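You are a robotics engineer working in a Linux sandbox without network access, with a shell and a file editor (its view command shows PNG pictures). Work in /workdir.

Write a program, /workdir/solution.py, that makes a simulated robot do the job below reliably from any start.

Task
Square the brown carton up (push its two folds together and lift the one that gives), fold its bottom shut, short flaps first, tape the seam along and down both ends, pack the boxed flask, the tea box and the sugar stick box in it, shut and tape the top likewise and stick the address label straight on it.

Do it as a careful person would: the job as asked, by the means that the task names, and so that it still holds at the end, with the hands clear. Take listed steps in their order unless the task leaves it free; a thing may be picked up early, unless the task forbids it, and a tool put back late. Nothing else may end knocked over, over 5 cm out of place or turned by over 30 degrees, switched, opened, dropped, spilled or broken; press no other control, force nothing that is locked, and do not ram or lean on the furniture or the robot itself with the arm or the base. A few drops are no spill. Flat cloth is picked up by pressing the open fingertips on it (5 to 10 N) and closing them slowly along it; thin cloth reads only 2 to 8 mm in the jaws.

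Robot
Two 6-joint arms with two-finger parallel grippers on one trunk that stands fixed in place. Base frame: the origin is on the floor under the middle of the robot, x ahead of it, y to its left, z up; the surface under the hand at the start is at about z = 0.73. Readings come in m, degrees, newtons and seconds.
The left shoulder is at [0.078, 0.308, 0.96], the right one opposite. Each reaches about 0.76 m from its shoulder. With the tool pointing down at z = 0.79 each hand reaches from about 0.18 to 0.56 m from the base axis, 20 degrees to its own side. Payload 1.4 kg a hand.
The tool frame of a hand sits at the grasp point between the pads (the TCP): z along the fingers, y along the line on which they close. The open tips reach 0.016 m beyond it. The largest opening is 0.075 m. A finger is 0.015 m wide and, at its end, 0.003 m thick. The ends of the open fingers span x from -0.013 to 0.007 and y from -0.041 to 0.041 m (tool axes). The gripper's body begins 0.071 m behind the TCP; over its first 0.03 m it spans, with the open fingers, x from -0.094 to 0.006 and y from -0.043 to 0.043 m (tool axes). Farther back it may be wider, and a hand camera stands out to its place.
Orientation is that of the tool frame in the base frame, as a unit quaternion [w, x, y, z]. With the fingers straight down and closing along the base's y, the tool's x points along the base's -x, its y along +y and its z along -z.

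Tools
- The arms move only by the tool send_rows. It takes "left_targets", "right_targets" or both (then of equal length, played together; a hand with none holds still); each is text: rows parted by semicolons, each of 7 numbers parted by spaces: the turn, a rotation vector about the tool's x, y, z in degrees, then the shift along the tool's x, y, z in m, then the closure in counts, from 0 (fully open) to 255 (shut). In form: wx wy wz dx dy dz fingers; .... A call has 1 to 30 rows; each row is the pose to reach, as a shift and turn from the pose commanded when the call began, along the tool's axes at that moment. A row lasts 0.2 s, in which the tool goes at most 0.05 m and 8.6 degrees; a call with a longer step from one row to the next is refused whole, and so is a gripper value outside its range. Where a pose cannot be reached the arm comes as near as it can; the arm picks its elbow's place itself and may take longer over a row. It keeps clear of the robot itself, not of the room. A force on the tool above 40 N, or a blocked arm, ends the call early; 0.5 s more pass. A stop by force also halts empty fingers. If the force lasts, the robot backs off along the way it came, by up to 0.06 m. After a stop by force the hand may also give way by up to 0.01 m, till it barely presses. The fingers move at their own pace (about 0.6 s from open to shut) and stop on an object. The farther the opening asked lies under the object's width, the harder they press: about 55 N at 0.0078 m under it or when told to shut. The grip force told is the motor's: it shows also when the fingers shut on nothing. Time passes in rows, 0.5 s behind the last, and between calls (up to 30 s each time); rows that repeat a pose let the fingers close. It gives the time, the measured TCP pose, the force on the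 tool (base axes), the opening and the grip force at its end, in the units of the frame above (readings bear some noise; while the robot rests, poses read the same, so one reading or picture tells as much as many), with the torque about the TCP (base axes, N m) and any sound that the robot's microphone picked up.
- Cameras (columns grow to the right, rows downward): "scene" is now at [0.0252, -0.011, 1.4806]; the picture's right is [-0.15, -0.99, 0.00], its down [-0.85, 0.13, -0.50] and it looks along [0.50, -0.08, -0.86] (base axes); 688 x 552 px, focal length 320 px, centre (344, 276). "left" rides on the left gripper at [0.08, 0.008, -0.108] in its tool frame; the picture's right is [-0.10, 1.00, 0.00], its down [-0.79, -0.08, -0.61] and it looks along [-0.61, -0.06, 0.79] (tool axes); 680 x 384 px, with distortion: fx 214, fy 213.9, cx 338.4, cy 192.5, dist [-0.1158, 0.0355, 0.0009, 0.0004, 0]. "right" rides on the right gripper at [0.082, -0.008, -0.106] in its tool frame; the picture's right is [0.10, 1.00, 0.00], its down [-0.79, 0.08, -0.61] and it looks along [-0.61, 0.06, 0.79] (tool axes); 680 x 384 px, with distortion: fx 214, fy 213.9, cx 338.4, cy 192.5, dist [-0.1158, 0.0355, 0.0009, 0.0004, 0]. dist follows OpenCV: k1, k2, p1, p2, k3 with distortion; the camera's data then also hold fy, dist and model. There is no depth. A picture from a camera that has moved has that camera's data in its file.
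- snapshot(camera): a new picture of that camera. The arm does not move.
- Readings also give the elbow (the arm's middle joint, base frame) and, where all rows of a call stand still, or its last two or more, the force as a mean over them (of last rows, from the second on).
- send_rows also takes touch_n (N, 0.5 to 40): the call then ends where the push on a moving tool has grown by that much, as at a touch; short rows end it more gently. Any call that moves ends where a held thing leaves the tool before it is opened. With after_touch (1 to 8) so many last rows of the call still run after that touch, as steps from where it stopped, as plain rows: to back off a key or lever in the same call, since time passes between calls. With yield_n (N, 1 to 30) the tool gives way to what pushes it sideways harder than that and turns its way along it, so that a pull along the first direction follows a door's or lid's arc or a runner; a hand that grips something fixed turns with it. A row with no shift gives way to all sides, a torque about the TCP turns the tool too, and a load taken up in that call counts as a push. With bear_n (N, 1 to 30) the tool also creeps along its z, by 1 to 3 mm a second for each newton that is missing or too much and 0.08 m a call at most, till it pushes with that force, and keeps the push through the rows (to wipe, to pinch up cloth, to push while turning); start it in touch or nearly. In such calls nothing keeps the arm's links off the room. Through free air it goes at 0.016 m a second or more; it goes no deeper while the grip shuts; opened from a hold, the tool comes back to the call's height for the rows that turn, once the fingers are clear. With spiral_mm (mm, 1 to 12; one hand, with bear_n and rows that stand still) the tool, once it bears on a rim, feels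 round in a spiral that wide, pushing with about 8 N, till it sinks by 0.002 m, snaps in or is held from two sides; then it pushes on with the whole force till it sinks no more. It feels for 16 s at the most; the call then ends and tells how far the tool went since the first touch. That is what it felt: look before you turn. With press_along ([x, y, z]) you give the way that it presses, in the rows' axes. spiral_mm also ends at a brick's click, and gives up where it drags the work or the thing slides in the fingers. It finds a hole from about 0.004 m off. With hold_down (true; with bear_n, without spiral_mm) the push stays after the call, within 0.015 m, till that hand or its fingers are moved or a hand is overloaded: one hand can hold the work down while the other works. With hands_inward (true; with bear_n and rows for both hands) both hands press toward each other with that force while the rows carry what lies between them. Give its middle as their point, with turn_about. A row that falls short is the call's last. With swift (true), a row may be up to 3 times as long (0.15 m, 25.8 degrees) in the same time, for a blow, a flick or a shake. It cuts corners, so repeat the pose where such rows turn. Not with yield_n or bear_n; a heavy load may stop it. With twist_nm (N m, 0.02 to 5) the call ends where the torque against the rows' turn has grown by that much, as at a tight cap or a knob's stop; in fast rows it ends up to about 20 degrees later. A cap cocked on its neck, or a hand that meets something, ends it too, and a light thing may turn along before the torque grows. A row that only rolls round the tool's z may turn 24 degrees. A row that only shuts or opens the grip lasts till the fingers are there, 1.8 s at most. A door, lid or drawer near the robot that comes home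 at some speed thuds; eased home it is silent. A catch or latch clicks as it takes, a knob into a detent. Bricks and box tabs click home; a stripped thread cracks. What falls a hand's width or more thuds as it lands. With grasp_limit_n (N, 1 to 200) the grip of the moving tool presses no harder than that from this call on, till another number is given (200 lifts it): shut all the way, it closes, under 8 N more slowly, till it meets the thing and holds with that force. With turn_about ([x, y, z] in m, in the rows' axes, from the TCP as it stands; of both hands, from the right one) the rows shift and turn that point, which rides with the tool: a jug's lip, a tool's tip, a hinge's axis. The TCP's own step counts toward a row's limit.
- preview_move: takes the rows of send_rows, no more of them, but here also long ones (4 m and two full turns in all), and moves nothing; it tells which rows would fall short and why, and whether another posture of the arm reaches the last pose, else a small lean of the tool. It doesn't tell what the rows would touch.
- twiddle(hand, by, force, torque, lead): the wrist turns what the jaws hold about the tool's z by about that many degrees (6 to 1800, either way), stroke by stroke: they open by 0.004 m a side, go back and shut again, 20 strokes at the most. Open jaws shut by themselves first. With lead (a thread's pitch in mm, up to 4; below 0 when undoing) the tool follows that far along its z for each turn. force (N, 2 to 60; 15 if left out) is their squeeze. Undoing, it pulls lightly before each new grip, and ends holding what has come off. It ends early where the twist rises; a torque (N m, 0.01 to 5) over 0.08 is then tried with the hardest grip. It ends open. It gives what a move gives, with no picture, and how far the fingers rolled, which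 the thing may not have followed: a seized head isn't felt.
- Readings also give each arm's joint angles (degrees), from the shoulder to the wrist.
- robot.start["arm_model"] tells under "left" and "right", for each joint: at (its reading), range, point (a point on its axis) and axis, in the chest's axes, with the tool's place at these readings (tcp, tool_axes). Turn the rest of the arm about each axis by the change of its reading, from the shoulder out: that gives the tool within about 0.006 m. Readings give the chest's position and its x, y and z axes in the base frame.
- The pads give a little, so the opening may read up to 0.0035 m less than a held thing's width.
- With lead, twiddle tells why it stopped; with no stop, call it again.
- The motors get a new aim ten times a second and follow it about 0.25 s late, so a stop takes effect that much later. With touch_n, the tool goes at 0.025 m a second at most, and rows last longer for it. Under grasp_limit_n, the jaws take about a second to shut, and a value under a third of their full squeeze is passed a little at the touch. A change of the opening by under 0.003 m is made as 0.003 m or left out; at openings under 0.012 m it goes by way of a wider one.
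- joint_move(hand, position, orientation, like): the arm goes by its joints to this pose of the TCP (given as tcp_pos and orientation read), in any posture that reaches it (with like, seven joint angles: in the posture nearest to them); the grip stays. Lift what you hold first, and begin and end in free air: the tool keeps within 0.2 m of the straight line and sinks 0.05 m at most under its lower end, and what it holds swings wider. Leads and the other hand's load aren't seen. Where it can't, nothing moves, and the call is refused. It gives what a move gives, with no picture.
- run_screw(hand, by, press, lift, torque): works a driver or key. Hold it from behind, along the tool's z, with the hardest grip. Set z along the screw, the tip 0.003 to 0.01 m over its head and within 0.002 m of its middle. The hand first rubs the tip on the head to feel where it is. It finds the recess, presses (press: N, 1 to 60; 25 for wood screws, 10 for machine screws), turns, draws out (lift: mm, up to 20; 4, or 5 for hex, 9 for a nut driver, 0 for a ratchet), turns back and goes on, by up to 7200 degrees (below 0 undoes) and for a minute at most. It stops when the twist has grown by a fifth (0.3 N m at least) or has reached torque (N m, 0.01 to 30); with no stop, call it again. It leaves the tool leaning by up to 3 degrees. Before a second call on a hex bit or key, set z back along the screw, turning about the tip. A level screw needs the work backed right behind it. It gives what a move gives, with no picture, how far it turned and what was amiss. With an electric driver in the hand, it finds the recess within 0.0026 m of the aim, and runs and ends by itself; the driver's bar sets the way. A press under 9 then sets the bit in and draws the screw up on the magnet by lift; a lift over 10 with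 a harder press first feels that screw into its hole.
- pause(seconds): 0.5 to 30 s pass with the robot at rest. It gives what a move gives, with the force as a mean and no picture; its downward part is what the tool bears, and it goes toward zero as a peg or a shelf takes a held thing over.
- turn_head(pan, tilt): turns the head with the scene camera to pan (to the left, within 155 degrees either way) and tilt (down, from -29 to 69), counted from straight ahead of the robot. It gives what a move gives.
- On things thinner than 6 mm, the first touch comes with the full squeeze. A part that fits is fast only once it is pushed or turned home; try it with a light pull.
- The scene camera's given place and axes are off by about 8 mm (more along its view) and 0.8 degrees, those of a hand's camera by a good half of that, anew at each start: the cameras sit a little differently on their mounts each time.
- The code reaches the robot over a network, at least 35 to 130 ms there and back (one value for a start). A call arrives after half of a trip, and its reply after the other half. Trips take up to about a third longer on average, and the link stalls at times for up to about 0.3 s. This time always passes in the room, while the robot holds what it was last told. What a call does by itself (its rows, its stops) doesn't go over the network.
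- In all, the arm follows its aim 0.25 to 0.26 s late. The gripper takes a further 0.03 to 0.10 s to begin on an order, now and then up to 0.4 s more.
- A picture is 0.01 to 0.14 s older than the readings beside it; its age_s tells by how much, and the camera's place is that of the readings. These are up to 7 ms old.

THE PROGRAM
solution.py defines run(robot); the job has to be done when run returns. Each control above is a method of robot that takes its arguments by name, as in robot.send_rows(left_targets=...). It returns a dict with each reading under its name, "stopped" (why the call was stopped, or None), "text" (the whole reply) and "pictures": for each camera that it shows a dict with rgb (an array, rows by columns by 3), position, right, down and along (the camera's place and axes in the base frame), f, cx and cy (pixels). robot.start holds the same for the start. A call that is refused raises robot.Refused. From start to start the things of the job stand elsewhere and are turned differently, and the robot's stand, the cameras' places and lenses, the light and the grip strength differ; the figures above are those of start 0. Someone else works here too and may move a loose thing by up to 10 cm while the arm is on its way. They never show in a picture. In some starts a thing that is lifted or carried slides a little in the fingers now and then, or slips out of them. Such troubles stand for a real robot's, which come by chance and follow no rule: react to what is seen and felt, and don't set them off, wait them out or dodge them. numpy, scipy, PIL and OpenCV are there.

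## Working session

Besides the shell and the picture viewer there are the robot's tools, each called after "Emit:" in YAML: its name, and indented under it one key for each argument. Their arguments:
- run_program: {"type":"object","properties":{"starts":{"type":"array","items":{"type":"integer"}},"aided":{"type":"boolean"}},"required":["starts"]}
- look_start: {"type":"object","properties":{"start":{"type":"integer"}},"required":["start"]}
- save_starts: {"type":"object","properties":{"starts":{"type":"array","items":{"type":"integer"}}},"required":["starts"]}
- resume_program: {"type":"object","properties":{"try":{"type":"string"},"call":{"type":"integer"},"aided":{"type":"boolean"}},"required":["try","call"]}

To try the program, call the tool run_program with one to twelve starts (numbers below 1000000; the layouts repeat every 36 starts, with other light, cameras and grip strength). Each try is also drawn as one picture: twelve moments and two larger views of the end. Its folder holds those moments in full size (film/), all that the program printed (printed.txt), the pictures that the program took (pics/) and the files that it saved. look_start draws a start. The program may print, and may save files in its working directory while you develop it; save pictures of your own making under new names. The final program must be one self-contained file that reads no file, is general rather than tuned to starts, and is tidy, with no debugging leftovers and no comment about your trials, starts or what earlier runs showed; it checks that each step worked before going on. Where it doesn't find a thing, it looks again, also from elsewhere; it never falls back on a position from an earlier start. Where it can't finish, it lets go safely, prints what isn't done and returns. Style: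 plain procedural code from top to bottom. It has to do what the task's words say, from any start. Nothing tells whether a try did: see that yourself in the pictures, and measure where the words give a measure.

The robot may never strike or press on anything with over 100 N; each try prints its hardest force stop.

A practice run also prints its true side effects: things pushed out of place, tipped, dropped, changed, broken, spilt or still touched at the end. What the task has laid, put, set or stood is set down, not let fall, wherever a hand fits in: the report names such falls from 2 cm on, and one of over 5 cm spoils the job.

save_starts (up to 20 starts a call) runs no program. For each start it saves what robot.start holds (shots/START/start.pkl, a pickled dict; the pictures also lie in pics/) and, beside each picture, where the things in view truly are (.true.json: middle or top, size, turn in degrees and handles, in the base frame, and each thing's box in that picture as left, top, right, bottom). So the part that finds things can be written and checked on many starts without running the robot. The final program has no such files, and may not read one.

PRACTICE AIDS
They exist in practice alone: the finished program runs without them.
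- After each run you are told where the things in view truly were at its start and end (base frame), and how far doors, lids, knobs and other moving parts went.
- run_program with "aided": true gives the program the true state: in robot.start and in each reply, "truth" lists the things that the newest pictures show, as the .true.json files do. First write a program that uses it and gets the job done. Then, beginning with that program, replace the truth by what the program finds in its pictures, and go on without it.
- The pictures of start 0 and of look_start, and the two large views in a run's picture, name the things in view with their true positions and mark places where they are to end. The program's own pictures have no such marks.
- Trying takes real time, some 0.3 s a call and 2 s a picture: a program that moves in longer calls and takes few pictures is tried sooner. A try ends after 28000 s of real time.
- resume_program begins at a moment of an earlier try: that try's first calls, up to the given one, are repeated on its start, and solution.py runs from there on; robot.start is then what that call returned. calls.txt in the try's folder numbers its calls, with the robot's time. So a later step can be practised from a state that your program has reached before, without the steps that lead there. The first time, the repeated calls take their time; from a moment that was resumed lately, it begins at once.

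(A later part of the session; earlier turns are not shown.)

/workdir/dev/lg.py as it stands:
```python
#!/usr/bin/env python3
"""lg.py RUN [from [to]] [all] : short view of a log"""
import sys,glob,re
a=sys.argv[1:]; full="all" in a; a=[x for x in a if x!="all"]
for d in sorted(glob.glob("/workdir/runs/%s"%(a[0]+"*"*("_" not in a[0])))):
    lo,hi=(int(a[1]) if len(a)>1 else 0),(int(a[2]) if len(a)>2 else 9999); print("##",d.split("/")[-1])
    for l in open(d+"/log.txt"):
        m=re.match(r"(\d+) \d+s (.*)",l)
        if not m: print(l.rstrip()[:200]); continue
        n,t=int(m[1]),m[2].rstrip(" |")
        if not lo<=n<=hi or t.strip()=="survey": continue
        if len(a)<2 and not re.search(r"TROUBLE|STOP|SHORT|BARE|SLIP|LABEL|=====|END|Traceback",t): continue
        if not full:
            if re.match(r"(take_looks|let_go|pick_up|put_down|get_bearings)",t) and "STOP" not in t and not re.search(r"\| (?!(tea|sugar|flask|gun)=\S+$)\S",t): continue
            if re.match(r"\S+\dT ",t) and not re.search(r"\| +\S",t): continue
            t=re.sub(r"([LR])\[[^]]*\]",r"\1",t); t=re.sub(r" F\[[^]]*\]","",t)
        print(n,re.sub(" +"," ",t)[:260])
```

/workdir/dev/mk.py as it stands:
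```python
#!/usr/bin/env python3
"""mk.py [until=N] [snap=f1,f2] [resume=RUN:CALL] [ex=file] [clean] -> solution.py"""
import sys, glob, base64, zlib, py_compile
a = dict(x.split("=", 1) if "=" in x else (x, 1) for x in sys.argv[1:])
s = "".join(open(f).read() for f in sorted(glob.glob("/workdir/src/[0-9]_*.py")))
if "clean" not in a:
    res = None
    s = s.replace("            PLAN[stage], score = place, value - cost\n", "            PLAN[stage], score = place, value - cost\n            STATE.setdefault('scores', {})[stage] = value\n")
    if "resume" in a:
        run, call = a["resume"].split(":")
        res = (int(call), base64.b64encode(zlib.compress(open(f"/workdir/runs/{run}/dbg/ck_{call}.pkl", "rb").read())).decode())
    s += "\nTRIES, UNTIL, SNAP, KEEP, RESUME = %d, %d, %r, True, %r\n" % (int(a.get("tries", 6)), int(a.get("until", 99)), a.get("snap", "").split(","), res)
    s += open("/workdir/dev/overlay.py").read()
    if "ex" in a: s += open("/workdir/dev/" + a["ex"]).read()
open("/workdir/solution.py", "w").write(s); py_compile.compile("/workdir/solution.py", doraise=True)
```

Emit:
resume_program:
  try: "120_start95"
  call: 289
  aided: true

```text
start 95: the program ran to its end; ended at 620 s after 53 calls; force stops 0; side effects: none; picture: runs/121_start95/film.png
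truly, at the start (base frame, m): boxed flask middle [0.372, 0.21, 0.757], turned -90.0 degrees; brown carton inside top [0.364, -0.082, 0.818], turned -86.0 degrees; tea box middle [0.526, 0.362, 0.751], turned 42.0 degrees; sugar stick box middle [0.48, 0.13, 0.747], turned 7.0 degrees; address label middle [0.64, 0.196, 0.805], turned -116.0 degrees; brown carton left bottom flap middle [0.317, -0.05, 0.739], turned to 0.0 degrees (shut 90.0, open 0.0); brown carton front bottom flap middle [0.315, -0.086, 0.732], turned to 0.0 degrees (shut 90.0, open 0.0); brown carton left wall middle [0.406, -0.044, 0.739], turned to 2.0 degrees (shut 90.0, open 0.0); brown carton back bottom flap middle [0.328, -0.255, 0.742], turned to 0.0 degrees (shut 90.0, open 0.0); brown carton left top flap middle [0.496, -0.037, 0.739], turned to 0.0 degrees (shut 90.0, open 0.0); brown carton back wall middle [0.421, -0.248, 0.742], turned to 178.0 degrees (shut 90.0, open 0.0); brown carton front top flap middle [0.502, -0.072, 0.732], turned to 0.0 degrees (shut 90.0, open 0.0); brown carton back top flap middle [0.515, -0.242, 0.742], turned to 0.0 degrees (shut 90.0, open 0.0); label feeder middle [0.663, 0.184, 0.767], turned -116.0 degrees
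truly, at the end (base frame, m): brown carton middle [0.331, -0.092, 0.782], turned 122.0 degrees; boxed flask middle [0.46, -0.025, 0.764], turned -58.0 degrees; brown carton inside top [0.404, -0.046, 0.738], turned 122.0 degrees; tea box middle [0.406, -0.041, 0.758], turned -58.0 degrees; sugar stick box middle [0.392, -0.125, 0.755], turned -56.0 degrees; address label middle [0.64, 0.196, 0.805], turned -116.0 degrees; red tape gun middle [0.424, -0.502, 0.759], turned 64.0 degrees
truly, parts that move: brown carton left bottom flap turns from 90 (shut) to 0 (open) degrees: 0 at the start, -1.1 to 123.2 on the way, 89.9 at the end; brown carton front bottom flap turns from 90 (shut) to 0 (open) degrees: 0 at the start, -1.1 to 90.3 on the way, 90.1 at the end; brown carton left wall turns from 90 (shut) to 0 (open) degrees: 2 at the start, 2 to 104.6 on the way, 87.7 at the end; brown carton back bottom flap turns from 90 (shut) to 0 (open) degrees: 0 at the start, -6.9 to 90.3 on the way, 90.1 at the end; brown carton left top flap turns from 90 (shut) to 0 (open) degrees: 0 at the start, -3.2 to 11.9 on the way, -0.7 at the end; brown carton back wall turns from 90 (shut) to 0 (open) degrees: 178 at the start, 75.4 to 178 on the way, 92.3 at the end; brown carton front top flap turns from 90 (shut) to 0 (open) degrees: 0 at the start, -3 to 4.9 on the way, -1.5 at the end; brown carton back top flap turns from 90 (shut) to 0 (open) degrees: 0 at the start, -1.7 to 2 on the way, 0.5 at the end
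```

```bash
cd /workdir && python3 dev/lg.py 121_start95 289 312 all; python3 dev/lg.py 120 | grep -v "=====\|BARE 0\|SLIP\|LABEL\|END" | cut -c1-220
```

```text
## 121_start95
289 ===== 7 pack the tea real 524s
290  carton prepare:2340 upright 0.84 [405,-43] 33 sh0 err [2,3] 1
291  survey [tea 0.67 [628,400] 83 err [2,4] -1] [sugar 0.75 [469,418] 80 err [2,4] -1]
292 draw_nearer:2304T |L[618,401,840] e[-2,3,2] r0 F[-6,-1,0] o21.2
294 draw_nearer:2305 |L[621,400,808] e[1,1,5] r0 F[6,2,0] o0.6
296 draw_nearer:2307 |L[618,399,789] e[-1,1,1] r0 F[0,0,6] o0.6
298 draw_nearer:2308 |L[566,391,790] e[5,3,1] r1 F[6,0,5] o0.6 | tea=[575,387,751,84,0] kb=90 rb=89
300 draw_nearer:2310 |L[556,389,829] e[-4,1,-9] r1 F[-2,-1,-2] o0.6
302 draw_nearer:2311T |L[200,561,1019] e[0,1,-1] r0 F[2,4,3] o74.8
304  survey [tea 0.68 [577,390] 83 err [2,3] -1]
304  plan gun back=[578,-505]19(0.8) gun=[420,-500]65(0.8) shut upright=[475,-150]12(0.8) tape upright=[480,-150]55(0.7) pack=[420,-60]35(0.8) 0.1s
305 pick_up:1057T |L[581,425,830] e[0,0,2] r0 F[-9,0,0] o74.8
306  find [tea 0.89 [574,392] 84 err [-1,5] 0]
307 pick_up:1066 |L[580,425,811] e[1,0,3] r0 F[8,0,-1] o74.8
308 pick_up:1068 |L[578,427,769] e[-1,2,1] r0 F[0,0,1] o74.8
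309 pick_up:1074 |L[577,427,766] e[-1,1,-2] r1 F[3,1,1] o50.8
310 pick_up:1080 |L[576,426,834] e[-3,0,-9] r1 F[-4,0,-3] o50.8 | tea=[573,386,818,83,1]
311  find [gun 0.78 [422,-500] 67 err [-2,2] 3]
312  carton pack:2059 upright 0.84 [405,-43] 33 sh1 err [2,3] 1
## 120_start38
260  BARE 2
## 120_start72
## 120_start73
280 pick_up:1079 |L e[0,0,0] r0 o31.4 | flask=[396,403,757,1,0] STOP stopped in row 7 (left hand): the held thing left the tool; the commanded pose is now the measured one
333 pick_up:1079 |L e[0,0,0] r0 o15.8 | STOP stopped in row 6 (left hand): the held thing left the tool; the commanded pose is now the measured one
## 120_start75
## 120_start76
## 120_start77
242  BARE 46
245 TROUBLE shut_and_tape:1999 the tape has a gap
251  BARE 44
530  BARE 2
## 120_start78
245  BARE 2
447  BARE 2
## 120_start84
## 120_start88
39 put_down:1089T |L e[0,0,0] r0 o24.4 | sugar=[468,51,747,-16,0] STOP stopped in row 5 (left hand): the held thing left the tool; the commanded pose is now the measured one
329 pick_up:1079 |L e[0,0,0] r0 o40.3 | STOP stopped in row 6 (left hand): the held thing left the tool; the commanded pose is now the measured one
362 pick_up:1079 |L e[0,0,0] r0 o30.6 | sugar=[594,258,747,-21,0] STOP stopped in row 7 (left hand): the held thing left the tool; the commanded pose is now the measured one
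## 120_start93
## 120_start95
287 TROUBLE pick_up:1064 the tea was moved
296 TROUBLE pick_up:1072 the fingers don't get down beside the tea
307 TROUBLE pick_up:1072 the fingers don't get down beside the tea
318 TROUBLE pick_up:1072 the fingers don't get down beside the tea
329 TROUBLE pick_up:1072 the fingers don't get down beside the tea
## 120_start97
35 TROUBLE pick_up:1064 the sugar was moved
```

```bash
cd /workdir && python3 dev/lg.py 120_start77 215 335 | cut -c1-200 | head -120; sed -n '/^def roller_on/,$p' src/5_close.py
```

```text
## 120_start77
215 run_strip:1904 |L e[0,-3,-4] r1 o43.7 |R e[-6,2,-11] r5 o21.9 ro[-14,-1,2] | gun=[514,-160,1075,-61,88] rip
216 run_strip:1906 |L e[-1,-1,-1] r1 o0.0 |R e[-6,2,-11] r5 o21.9
217 run_strip:1909 |R e[-8,2,-7] r5 o21.9 ro[38,1,3] | gun=[440,-119,1081,-35,88] rip
218 run_strip:1909 |R e[-6,2,-4] r4 o21.9 ro[55,3,4] | gun=[396,-93,1079,-31,89] rip
219 run_strip:1909 |R e[-3,2,-1] r3 o21.9 ro[95,4,6] | gun=[336,-61,1072,-29,89] rip
220 steady:1795 |L e[1,-1,-1] r0 o0.0 |R e[-3,2,-1] r4 o21.9
221 steady:1796 |L e[-1,-1,1] r1 o0.0 |R e[-3,2,-1] r4 o21.9
222 steady:1799 |L e[-3,0,-4] r1 o0.0 |R e[-3,2,-1] r4 o21.9
223 end_strip:1922 |L e[-2,0,-3] r1 o0.0 |R e[-3,2,1] r3 o21.9 ro[108,3,6] | gun=[316,-53,1069,-29,89] rip
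224 end_strip:1922 |L e[-2,0,-3] r1 o0.0 |R e[-9,4,-8] r6 o21.9 ro[130,-4,-7] | gun=[299,-47,1057,-30,87]
225 end_strip:1922 |L e[-2,0,-4] r1 o0.0 |R e[-13,0,-30] r9 o21.9 ro[144,-17,-28] | gun=[288,-45,1036,-34,83]
226 end_strip:1923 |L e[-2,0,-4] r1 o0.0 |R e[9,-5,15] r4 o21.9 ro[118,11,-19] | C=[428,-223,866,-28,90] gun=[299,-31,1035,-30,91]
227 end_strip:1927 |L e[-2,0,-4] r1 o0.0 |R e[10,-4,15] r4 o21.9 ro[118,7,-14] | gun=[296,-36,1041,-30,91]
228 end_strip:1931 |L e[-2,0,-4] r1 o0.0 |R e[9,-4,13] r4 o21.9 ro[119,-1,-56] | gun=[294,-40,999,-31,90]
229 end_strip:1932 |L e[-2,0,-4] r1 o0.0 |R e[8,-2,15] r4 o21.9 ro[116,9,-56] | C=[438,-226,866,-27,90] gun=[340,-62,1016,-28,91] snap
230 end_strip:1933 |L e[-2,0,-4] r1 o0.0 |R e[0,2,11] r1 o21.9 ro[161,3,-19] | gun=[309,-53,1054,-28,90]
231 end_strip:1934 |L e[-2,0,-4] r1 o0.0 |R e[-3,-1,14] r1 o21.9 ro[160,-1,54] | gun=[326,-70,1129,-25,91]
232 run_strip:1914 |L e[2,1,-1] r0 o0.0 |R e[-2,-1,14] r1 o21.9
234  find [sugar 0.76 [417,267] -15 err [1,2] 0]
234  find [tea 0.79 [544,278] -59 err [2,2] 0]
234  find [flask 0.69 [536,162] -29 err [1,1] -0]
235 put_down:1093 |R e[0,-1,2] r0 o21.9 | in=[477,-149,911,-27,0] gun=[425,-504,774,66,0]
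241  carton missing_tape:1954 bottom up 0.87 [481,-154] 63 sh-3 err [4,-5] 0
242  BARE 46
244  BARE 0
245 TROUBLE shut_and_tape:1999 the tape has a gap
247  carton recognise_carton:921 bottom up 0.87 [481,-154] 64 sh-3 err [4,-5] 1 bottom up:0.82 bottom up:0.87
247 ===== 3 shut and tape the bottom real 502s
248  carton prepare:2309 bottom up 0.88 [481,-154] 64 sh-1 err [4,-5] 1
249  survey [gun 0.80 [419,-500] 68 err [-6,4] 3]
249  plan lift=[500,-150]60(0.8) 0.3s
250  carton missing_tape:1954 bottom up 0.87 [481,-154] 64 sh-1 err [4,-5] 1
251  BARE 44
253  BARE 0
256  carton hold_sealed:1972 bottom up 0.87 [481,-154] 63 sh-2 err [4,-5] 0
257  carton slide_to:1282 bottom up 0.87 [481,-154] 64 sh-1 err [4,-5] 1
260 through:1264 |R e[-1,1,2] r0 o74.9
261 through:1264 |R e[-2,0,-2] r0 o74.8
262 through:1264 |R e[3,0,0] r1 o75.0 | in=[428,-143,914,-26,0] ft=2
263 through:1264 |R e[1,-2,-4] r1 o74.9
265  carton slide_to:1290 bottom up 0.86 [433,-148] 64 sh-1 err [2,-5] -0
267 hold_sealed:1977 |L e[1,0,-3] r1 o43.7
268  carton hold_sealed:1978 bottom up 0.86 [435,-148] 64 sh-2 err [4,-5] -0
270  find [gun 0.80 [418,-506] 66 err [-7,-2] 1]
271 pick_up:1066 |L e[1,0,-3] r0 o43.7 |R e[-1,-3,3] r0 o74.9 | C=[393,-221,866,-26,90]
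275  find [sugar 0.00 ]
275  find [tea 0.00 ]
275  find [flask 0.00 ]
276 start_strip:1867T |L e[1,0,-3] r0 o43.7 |R e[-1,0,-5] r1 o21.9 | gun=[629,-242,1023,159,90]
277  SLIP [4,0,-5] 0.8 err[3,-3,-6] tilt 89.8 err[1,-8,-2] tilt 89.0 true 90
278 start_strip:1869 |L e[1,0,-3] r0 o43.7 |R e[0,-1,-9] r1 o21.9 | gun=[620,-232,996,136,91]
279 meet_wall:1848 |L e[1,0,-3] r0 o43.7 |R e[1,-1,3] r1 o21.9 ro[-138,0,-57] | gun=[604,-223,1009,76,91]
280 meet_wall:1850 |L e[1,0,-3] r0 o43.7 |R e[-1,1,5] r0 o21.9 ro[-134,1,-55] | gun=[604,-223,1011,67,91] rip
281 meet_wall:1850 |L e[1,0,-3] r0 o43.7 |R e[-1,2,4] r1 o21.9 ro[-133,1,-55]
282 meet_wall:1850 |L e[1,0,-3] r0 o43.7 |R e[-2,2,5] r1 o21.9 ro[-131,-1,-55] | gun=[603,-224,1012,41,91]
283 meet_wall:1855 |L e[0,0,-3] r0 o43.7 |R e[0,-2,3] r0 o21.9 ro[-131,-3,-21] | gun=[596,-224,1046,-10,91] rip
284 mount_edge:1885 |L e[1,0,-3] r0 o43.7 |R e[-27,19,6] r9 o21.9 ro[-69,6,6] | gun=[556,-191,1068,140,91] rip
285 mount_edge:1890 |L e[1,0,-3] r0 o43.7 |R e[-7,2,-8] r4 o21.9 ro[-53,-7,5] | gun=[516,-186,1075,-25,90] rip
286 run_strip:1899 |L e[1,0,-3] r0 o43.7 |R e[-8,-1,-8] r4 o21.9 ro[-59,-6,5] | gun=[522,-186,1075,-27,90] rip
287 run_strip:1899 |L e[1,0,-3] r0 o43.7 |R e[-9,0,-7] r4 o21.9 ro[-64,-1,6] | gun=[529,-186,1075,-27,90]
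288 run_strip:1899 |L e[1,0,-3] r0 o43.7 |R e[-9,0,-8] r4 o21.9 ro[-71,0,5] | gun=[534,-186,1075,-27,90]
289 run_strip:1899 |L e[1,0,-3] r0 o43.7 |R e[-9,2,-7] r4 o21.9 ro[-75,1,6] | gun=[539,-186,1075,-27,90]
290 run_strip:1899 |L e[1,0,-3] r0 o43.7 |R e[-9,4,-8] r4 o21.9 ro[-80,2,5] | gun=[544,-187,1075,-28,90]
291 run_strip:1899 |L e[1,0,-3] r0 o43.7 |R e[-10,4,-8] r4 o21.9 ro[-85,1,5] | gun=[549,-190,1075,-27,90] rip
292 run_strip:1899 |L e[1,0,-3] r0 o43.7 |R e[-9,4,-8] r4 o21.9 ro[-92,0,5] | gun=[554,-193,1075,-28,90]
293 run_strip:1899 |L e[1,0,-3] r0 o43.7 |R e[-9,3,-8] r4 o21.9 ro[-99,-1,5] | gun=[560,-197,1075,-28,90]
294 run_strip:1899 |L e[1,0,-3] r0 o43.7 |R e[-8,3,-8] r4 o21.9 ro[-105,-1,5] | gun=[566,-200,1075,-30,90] rip
295 run_strip:1899 |L e[1,0,-3] r0 o43.7 |R e[-8,3,-8] r4 o21.9 ro[-110,0,5] | gun=[571,-201,1075,-30,90]
296 run_strip:1899 |L e[1,0,-3] r0 o43.7 |R e[-8,3,-8] r4 o21.9 ro[-117,0,5] | gun=[577,-205,1075,-31,90]
297 run_strip:1903 |L e[1,0,-3] r0 o43.7 |R e[-8,1,-7] r4 o21.9 ro[-51,-1,6] | gun=[517,-180,1076,-26,90] rip
298 run_strip:1904 |L e[1,0,-3] r0 o43.7 |R e[-7,0,-7] r4 o21.9 ro[-18,-1,6] | gun=[487,-165,1076,-26,90] rip
299 run_strip:1906 |L e[1,-2,0] r0 o0.0 |R e[-7,0,-7] r4 o21.9
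300 run_strip:1909 |R e[-7,1,-4] r3 o21.9 ro[31,1,7] | gun=[413,-129,1081,-24,90] rip,rip
301 run_strip:1909 |R e[-7,2,-2] r3 o21.9 ro[58,3,8] | gun=[360,-102,1078,-24,90] rip
302 run_strip:1909 |R e[-5,2,0] r2 o21.9 ro[96,3,9] | gun=[301,-75,1071,-24,90] rip
303 steady:1795 |L e[1,-3,3] r0 o0.0 |R e[-6,2,0] r2 o21.9
304 steady:1796 |L e[-2,1,1] r1 o0.0 |R e[-6,2,0] r2 o21.9
305 steady:1799 |L e[-2,3,-4] r1 o0.0 |R e[-6,2,0] r2 o21.9
306 end_strip:1922 |L e[-2,3,-3] r1 o0.0 |R e[-5,3,2] r2 o21.9 ro[108,4,10] | gun=[282,-67,1067,-23,90] rip
307 end_strip:1922 |L e[-2,3,-3] r1 o0.0 |R e[-6,2,2] r2 o21.9 ro[119,2,10] | gun=[272,-65,1067,-23,91]
308 end_strip:1922 |L e[-2,3,-3] r1 o0.0 |R e[-12,-1,-23] r6 o21.9 ro[142,-17,-20] | gun=[254,-65,1040,-28,86]
309 end_strip:1923 |L e[-2,3,-3] r1 o0.0 |R e[8,-7,9] r3 o21.9 ro[119,2,-26] | C=[409,-233,866,-23,90] gun=[265,-55,1026,-26,91] rip
310 end_strip:1927 |L e[-2,3,-3] r1 o0.0 |R e[9,-7,5] r3 o21.9 ro[119,1,-25]
311 end_strip:1927 |L e[-2,3,-3] r1 o0.0 |R e[9,-7,3] r3 o21.9 ro[119,0,-20] | gun=[264,-56,1032,-26,90]
312 end_strip:1927 |L e[-2,3,-3] r1 o0.0 |R e[9,-7,3] r3 o21.9 ro[118,-1,-14] | gun=[264,-56,1038,-26,90]
313 end_strip:1931 |L e[-2,3,-3] r1 o0.0 |R e[8,-7,5] r3 o21.9 ro[119,-2,-64] | gun=[264,-55,988,-27,90]
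314 end_strip:1932 |L e[-2,3,-3] r1 o0.0 |R e[8,-4,16] r5 o21.9 ro[114,14,-54] | C=[420,-239,866,-22,90] gun=[311,-72,1014,-21,92] snap
315 end_strip:1933 |L e[-2,3,-4] r1 o0.0 |R e[-3,0,5] r1 o21.9 ro[162,1,-25] | gun=[275,-67,1044,-23,91]
316 end_strip:1934 |L e[-2,3,-4] r1 o0.0 |R e[-2,-2,6] r1 o21.9 ro[160,-1,46] | gun=[297,-81,1116,-21,91]
317 run_strip:1914 |L e[3,0,0] r0 o0.0 |R e[-2,-2,6] r1 o21.9
319  find [sugar 0.75 [416,267] -15 err [0,2] 0]
319  find [tea 0.76 [544,279] -59 err [2,3] 0]
319  find [flask 0.74 [535,161] -29 err [0,0] -0]
320 put_down:1093 |R e[-2,0,0] r0 o21.9 | in=[452,-158,911,-22,0] gun=[425,-500,769,66,1]
326  carton missing_tape:1954 bottom up 0.87 [455,-163] 68 sh-1 err [3,-5] 0
327  BARE 0
329  BARE 0
330 ===== 4 lay it on its end real 666s
331  carton prepare:2309 bottom up 0.87 [455,-163] 68 sh-1 err [3,-5] 0
332  plan lift=[495,-163]68(0.8) 0.1s
333  carton lay_on_end:1530 bottom up 0.87 [455,-163] 68 sh-0 err [3,-5] 0
def roller_on(box):
    """Where the roller is along the seam, beside it and over the shut flaps."""
    _, spot, grip = ARMS["right"]["grasp"]
    across, along, up = (point_of("right", (ROLLER - spot) @ grip) - box[0]) @ turn(Z, box[1])
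    return along, across, up - 0.004


def steadying(box, up, down=0.0):
    """The left hand on the taped far flap, clear of the gun."""
    R, tip = tool(box[1] - 142, 43), box[0] + turn(Z, box[1]) @ [0.068, 0, 0.004 + up]
    return way(tip - R @ [0.006, 0, 0.016], R, 0.0, -down * Z, tip)


def steady(box):
    """Feels for the top with the left hand and presses on it as hard as that arm can."""
    move("left", steadying(box, 0.05), steadying(box, 0.015), speed=0.1)
    move("left", steadying(box, 0, 3), speed=0.05)
    rise = lag("left")[2]
    try:
        move("left", steadying(box, rise, 12), speed=0.08)
    except Trouble:
        move("left", steadying(box, rise, 9), speed=0.05)


def beside(box):
    return at_box("left", box, (0.1, 0.15, 0.06), 45, 0, -90)


def taping_ease(box, things):
    gun = [rolling(box, *stage) for stage in ((-0.17, -0.04, 0), (-WALL, -0.06, 0, 6), (0.02, 0.012, 20, 1, 6), (WALL, -0.06, 45, -6),
                                              (WALL, -0.06, 25, -6), (0.14, 0.01, 45), (0.16, 0.04, 15))]
    left = [on_long_flap(box, -1, LAST + 5), on_long_flap(box, -1, LAST, 0.014, 0, 0, 0.045, 0.02), astride(box, 0.05, 0, 0.06),
            astride(box, 0.004, HOLD), beside(box), steadying(box, 0.05), steadying(box, 0, 12)]
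    between = min(arms_apart(steadying(box, 0, 12), rolling(box, *stage)) for stage in ((0.1, 0.012, 42, 1, 6), (0.14, 0.01, 45, 1, 5)))
    return min(ease("right", gun, things, cover(FOR_TAPING)), ease("right", [across(box, 0.09), across(box, 0, 13)], things),
               ease("left", left, things), (between - 0.035) / 0.03)


def roll(box, *stages, speed=0.05):
    """Takes the roller through stages and steers it back toward the seam. Tells whether tape was heard to unwind."""
    move("right", *[rolling(box, *stage, aside=STATE["aside"], grasp=ARMS["right"]["grasp"]) for stage in stages], speed=speed)
    STATE["aside"] = np.clip(STATE["aside"] - 0.6 * roller_on(box)[1], -0.015, 0.015)
    return "rip" in str(STATE["last"].get("heard"))


def note_slip():
    """Sees how the gun has slid and turned in the fingers, and allows for that from now on."""
    view, (p, R) = look(), pose("right")
    drawn = np.linalg.norm((view["colour"] - STATE["drawings"])[..., :2], axis=-1) < 0.12
    evidence = shape("gun", dict(view, hidden=drawn | view["hidden"] & (view["colour"][..., 2] < -0.8)))[1]
    parts = ROLL + 0.026 * Z, GUN[1] + 0.029 * Z

    def grasp(slip):
        return "gun", HANDLE + [slip[0], 0, slip[1]], turn(Y, slip[2]) @ FOR_TAPING[2]

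    def model(slip):
        _, spot, grip = grasp(slip)
        return [p + (part - spot) @ grip @ R.T for part in parts]

    slip, match = locate(view, model, evidence, [np.zeros(3)], (0.002, 0.008, 3.5))
    if match > 0.5:
        ARMS["right"]["grasp"] = grasp(slip)
        check(abs(slip[2]) < 14, "the gun has slid too far in the fingers")


def meet_wall(box):
    """Presses the roller on the first end wall, no harder than the carton bears, and rolls it up a little.
    Returns where that wall is, and the push."""
    heard = [roll(box, (-WALL, -0.06, 0), speed=0.04)]
    for push in (4, 5, 6):
        heard.append(roll(box, (-WALL, -0.06, 0, push), speed=0.04))
        wall = roller_on(box)[0]
        if wall > 0.01 - WALL:
            push -= 120 * (wall + WALL)
            break
    heard.append(roll(box, (wall, -0.025, 2, max(push, 3), -1.5), speed=0.04))
    if not any(heard):
        roll(box, (-WALL, -0.04, 0), (-0.17, -0.04, 0))
        raise Trouble("the tape doesn't take hold")
    return roller_on(box)[0], np.clip(push, 3, 5)


def start_strip(box):
    """Takes the gun and sets it on the first end wall, while the left hand keeps the flaps shut."""
    for _ in range(4):
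        try:
            pick_up("right", FOR_TAPING, THINGS["gun"][1])
            travel("right", rolling(box, -0.17, -0.04, 0))
            note_slip()
            move("right", rolling(box, -0.155, -0.06, 0, grasp=ARMS["right"]["grasp"]), speed=0.06)
            trim("right")
            STATE["aside"] = 0.0
            return meet_wall(box)
        except Trouble as trouble:
            print("Starting the strip: %s." % trouble)
            move("left", astride(box, 0.004, HOLD))
            let_go("right")
            rest("right")
            ready_gun()
    raise Trouble("the strip can't be started")


def mount_edge(box, wall, push):
    """Pushes the roller up the first wall till it slips over the edge, and sets it on the flaps."""
    for up in np.arange(-0.005, 0.04, 0.005):
        roll(box, (wall, up, 5, push, -1.5), speed=0.04)
        if roller_on(box)[0] > wall + 0.014:
            break
    along, _, up = roller_on(box)
    along = max(along - 0.004, wall + 0.024)
    roll(box, (along, up, 8, 1, 1), (along, 0.012, 8, 0.5, 7), speed=0.06)
    return along


def run_strip(box, wall, push):
    """Rolls the strip on along the seam and down the other end wall, and cuts it."""
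    along = mount_edge(box, wall, push)
    while along > wall - 0.01 and roller_on(box)[0] > wall + 0.02:
        along -= 0.006
        roll(box, (along, 0.012, 8, 0, 6))
    if roller_on(box)[2] < -0.005:
        roll(box, (wall, -0.025, 5), (wall, -0.025, 5, push))
        mount_edge(box, wall, push)
    roll(box, (-0.07, 0.012, 8, 1, 6))
    roll(box, (-0.035, 0.012, 8, 1, 7))
    check(roller_on(box)[2] > -0.012, "the roller isn't on the seam")
    move("left", astride(box, 0.004), astride(box, 0.04, 0, 0.02), beside(box), speed=0.1)
    box, lead = (box[0] + max(wall + WALL - 0.005, 0) * heading(box[1] + 90), box[1]), 0.0
    for along, tilt in ((0.015, 20), (0.06, 32), (0.1, 42)):
        roll(box, (along - lead, 0.012, tilt, 1, 6), speed=0.06)
        lead += roller_on(box)[0] - along
    steady(box)
    end_strip(box, along - lead)
    untrim("right")
    move("left", steadying(box, 0), steadying(box, 0.04), beside(box), speed=0.1)


def end_strip(box, start):
    """Drops the roller over the last edge, rolls it up that wall nearly to the edge and down again, and cuts the tape."""
    for highest in (-0.019, -0.028):
        for along in np.arange(start + 0.01, 0.18, 0.01):
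            if roller_on(box)[2] > -0.008:
                roll(box, (along, 0.01, 45, 1, 5))
        roll(box, (0.14, -0.04, 45), (WALL, -0.04, 45, -6))
        wall, _, height = roller_on(box)
        for up in np.arange(-0.034, 0, 0.006):
            if roller_on(box)[2] < highest:
                roll(box, (WALL, up, 45, -6), speed=0.04)
        if roller_on(box)[0] > wall - 0.005 and roller_on(box)[2] < -0.005:
            break
    low = np.clip(-0.1 - height, -0.075, -0.055)
    roll(box, (WALL, low, 45, -6, 1), speed=0.04)
    roll(box, (WALL, low, 25, -6), speed=0.04)
    roll(box, (0.145, -0.055, 27), (0.16, -0.03, 25), speed=0.06)
    roll(box, (0.16, 0.04, 15), speed=0.06)


def bare_length(view, box, path):
    """How much of a path over the carton, given along the seam and up from the rim at every 2 mm, shows bare card."""
    points = box[0] + np.array([along * heading(box[1] + 90) + up * Z for along, up in path])
    red = np.array([map_coordinates(view["colour"][..., 0], project(view, points + aside * heading(box[1])).T[::-1], order=1)
                    for aside in (-0.01, 0, 0.01, -0.045, 0.045)])
    return 0.002 * ((red.min(0) > 0.75 * BROWN[0]) & (red[:3].mean(0) < red[3:].mean(0) + 0.055)).sum()


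def before_first_wall(box):
    """A way from which the right hand's camera sees the end wall that faces away from the robot."""
    ways = [way(box[0] + turn(Z, box[1]) @ place, tool(box[1] + swing, pitch, roll), WIDE) for place, swing, pitch, roll in (
        ((0, -0.2, 0.04), 0, 20, 0), ((0, -0.2, 0.08), -15, 35, -45), ((-0.05, -0.23, 0.04), -15, 20, 0), ((-0.1, -0.2, 0.08), -15, 20, -45))]
    return max(ways, key=lambda option: ease("right", [option], obstacles()))


def missing_tape():
    """How much of the seam and of the end walls' upper part is seen without tape."""
    box, down = find_carton(SHUT), np.arange(0, -0.04, -0.002)
    missing = bare_length(look(), box, [(along, 0.004) for along in np.arange(-0.135, 0.1235, 0.002)] + [(0.1235, up) for up in down])
    travel("right", before_first_wall(box))
    missing += bare_length(look("right"), box, [(-0.1235, up) for up in down])
    rest("right")
    return missing


def ready_gun():
    """Lays the gun so that it can be taken with the hand's camera toward its nose."""
    survey("gun")
    for _ in range(3):
        if STATE["attitude"] != ON_PLATE or grasp_ease("right", FOR_TAPING, THINGS["gun"], obstacles("gun")) < 0.3 or apart(THINGS["gun"], PLAN["gun"]) > 0.08:
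            shift_gun(PLAN["gun"])


def hold_sealed():
    """Sets the left hand on flaps that a strip with gaps already holds."""
    form, yaw, things = STATE["form"], find_carton(SHUT)[1], obstacles("carton", "gun")
    PLAN["tape again"] = THINGS["carton"][:2]
    box = slide_to(choose("tape again", *PLAN["tape " + form][0][:2], yaw, (0,), lambda place: clear(carton_at(form, place), things, 0.07),
                          lambda place: taping_ease(on_rim(form, place), things)))
    travel("left", astride(box, 0.04))
    move("left", astride(box, 0.004), astride(box, 0.004, HOLD), speed=0.06)
    return find_carton(SHUT)


def well_taped():
    return missing_tape() < (0.009 if STATE["strips"] < 4 else 0.025)


def shut_and_tape(end):
    prepare("gun")
    if not STATE["sealed"] or not well_taped():
        ready_gun()
        if STATE["bent"].max() < 100:
            fold_short_flaps()
        elif not STATE["sealed"]:
            steer_back()
        box = hold_sealed() if STATE["sealed"] else hold_shut(fold_long_flaps())
        wall, push = start_strip(box)
        STATE["strips"] += 1
        run_strip(box, wall, push)
        put_down("right", PLAN["gun"])
        rest(*HANDS)
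        check(well_taped(), "the tape has a gap")
    DONE.add(end + " taped")
    if end == "bottom":
        STATE.update(bent=np.zeros(4), sealed=False, strips=0)


def return_gun():
    survey("gun")
    shift_gun(PLAN["gun back"])
    (centre, yaw, _), place = THINGS["gun"], STATE["gun place"]
    check(STATE["attitude"] == ON_PLATE and np.linalg.norm(centre - place[0]) < 0.042 and abs(wrap(yaw - place[1])) < 25, "the gun isn't back in its place")
    DONE.add("gun back")
```

```bash
cd /workdir && python3 dev/mk.py tries=5
```

```text
(no output)
```

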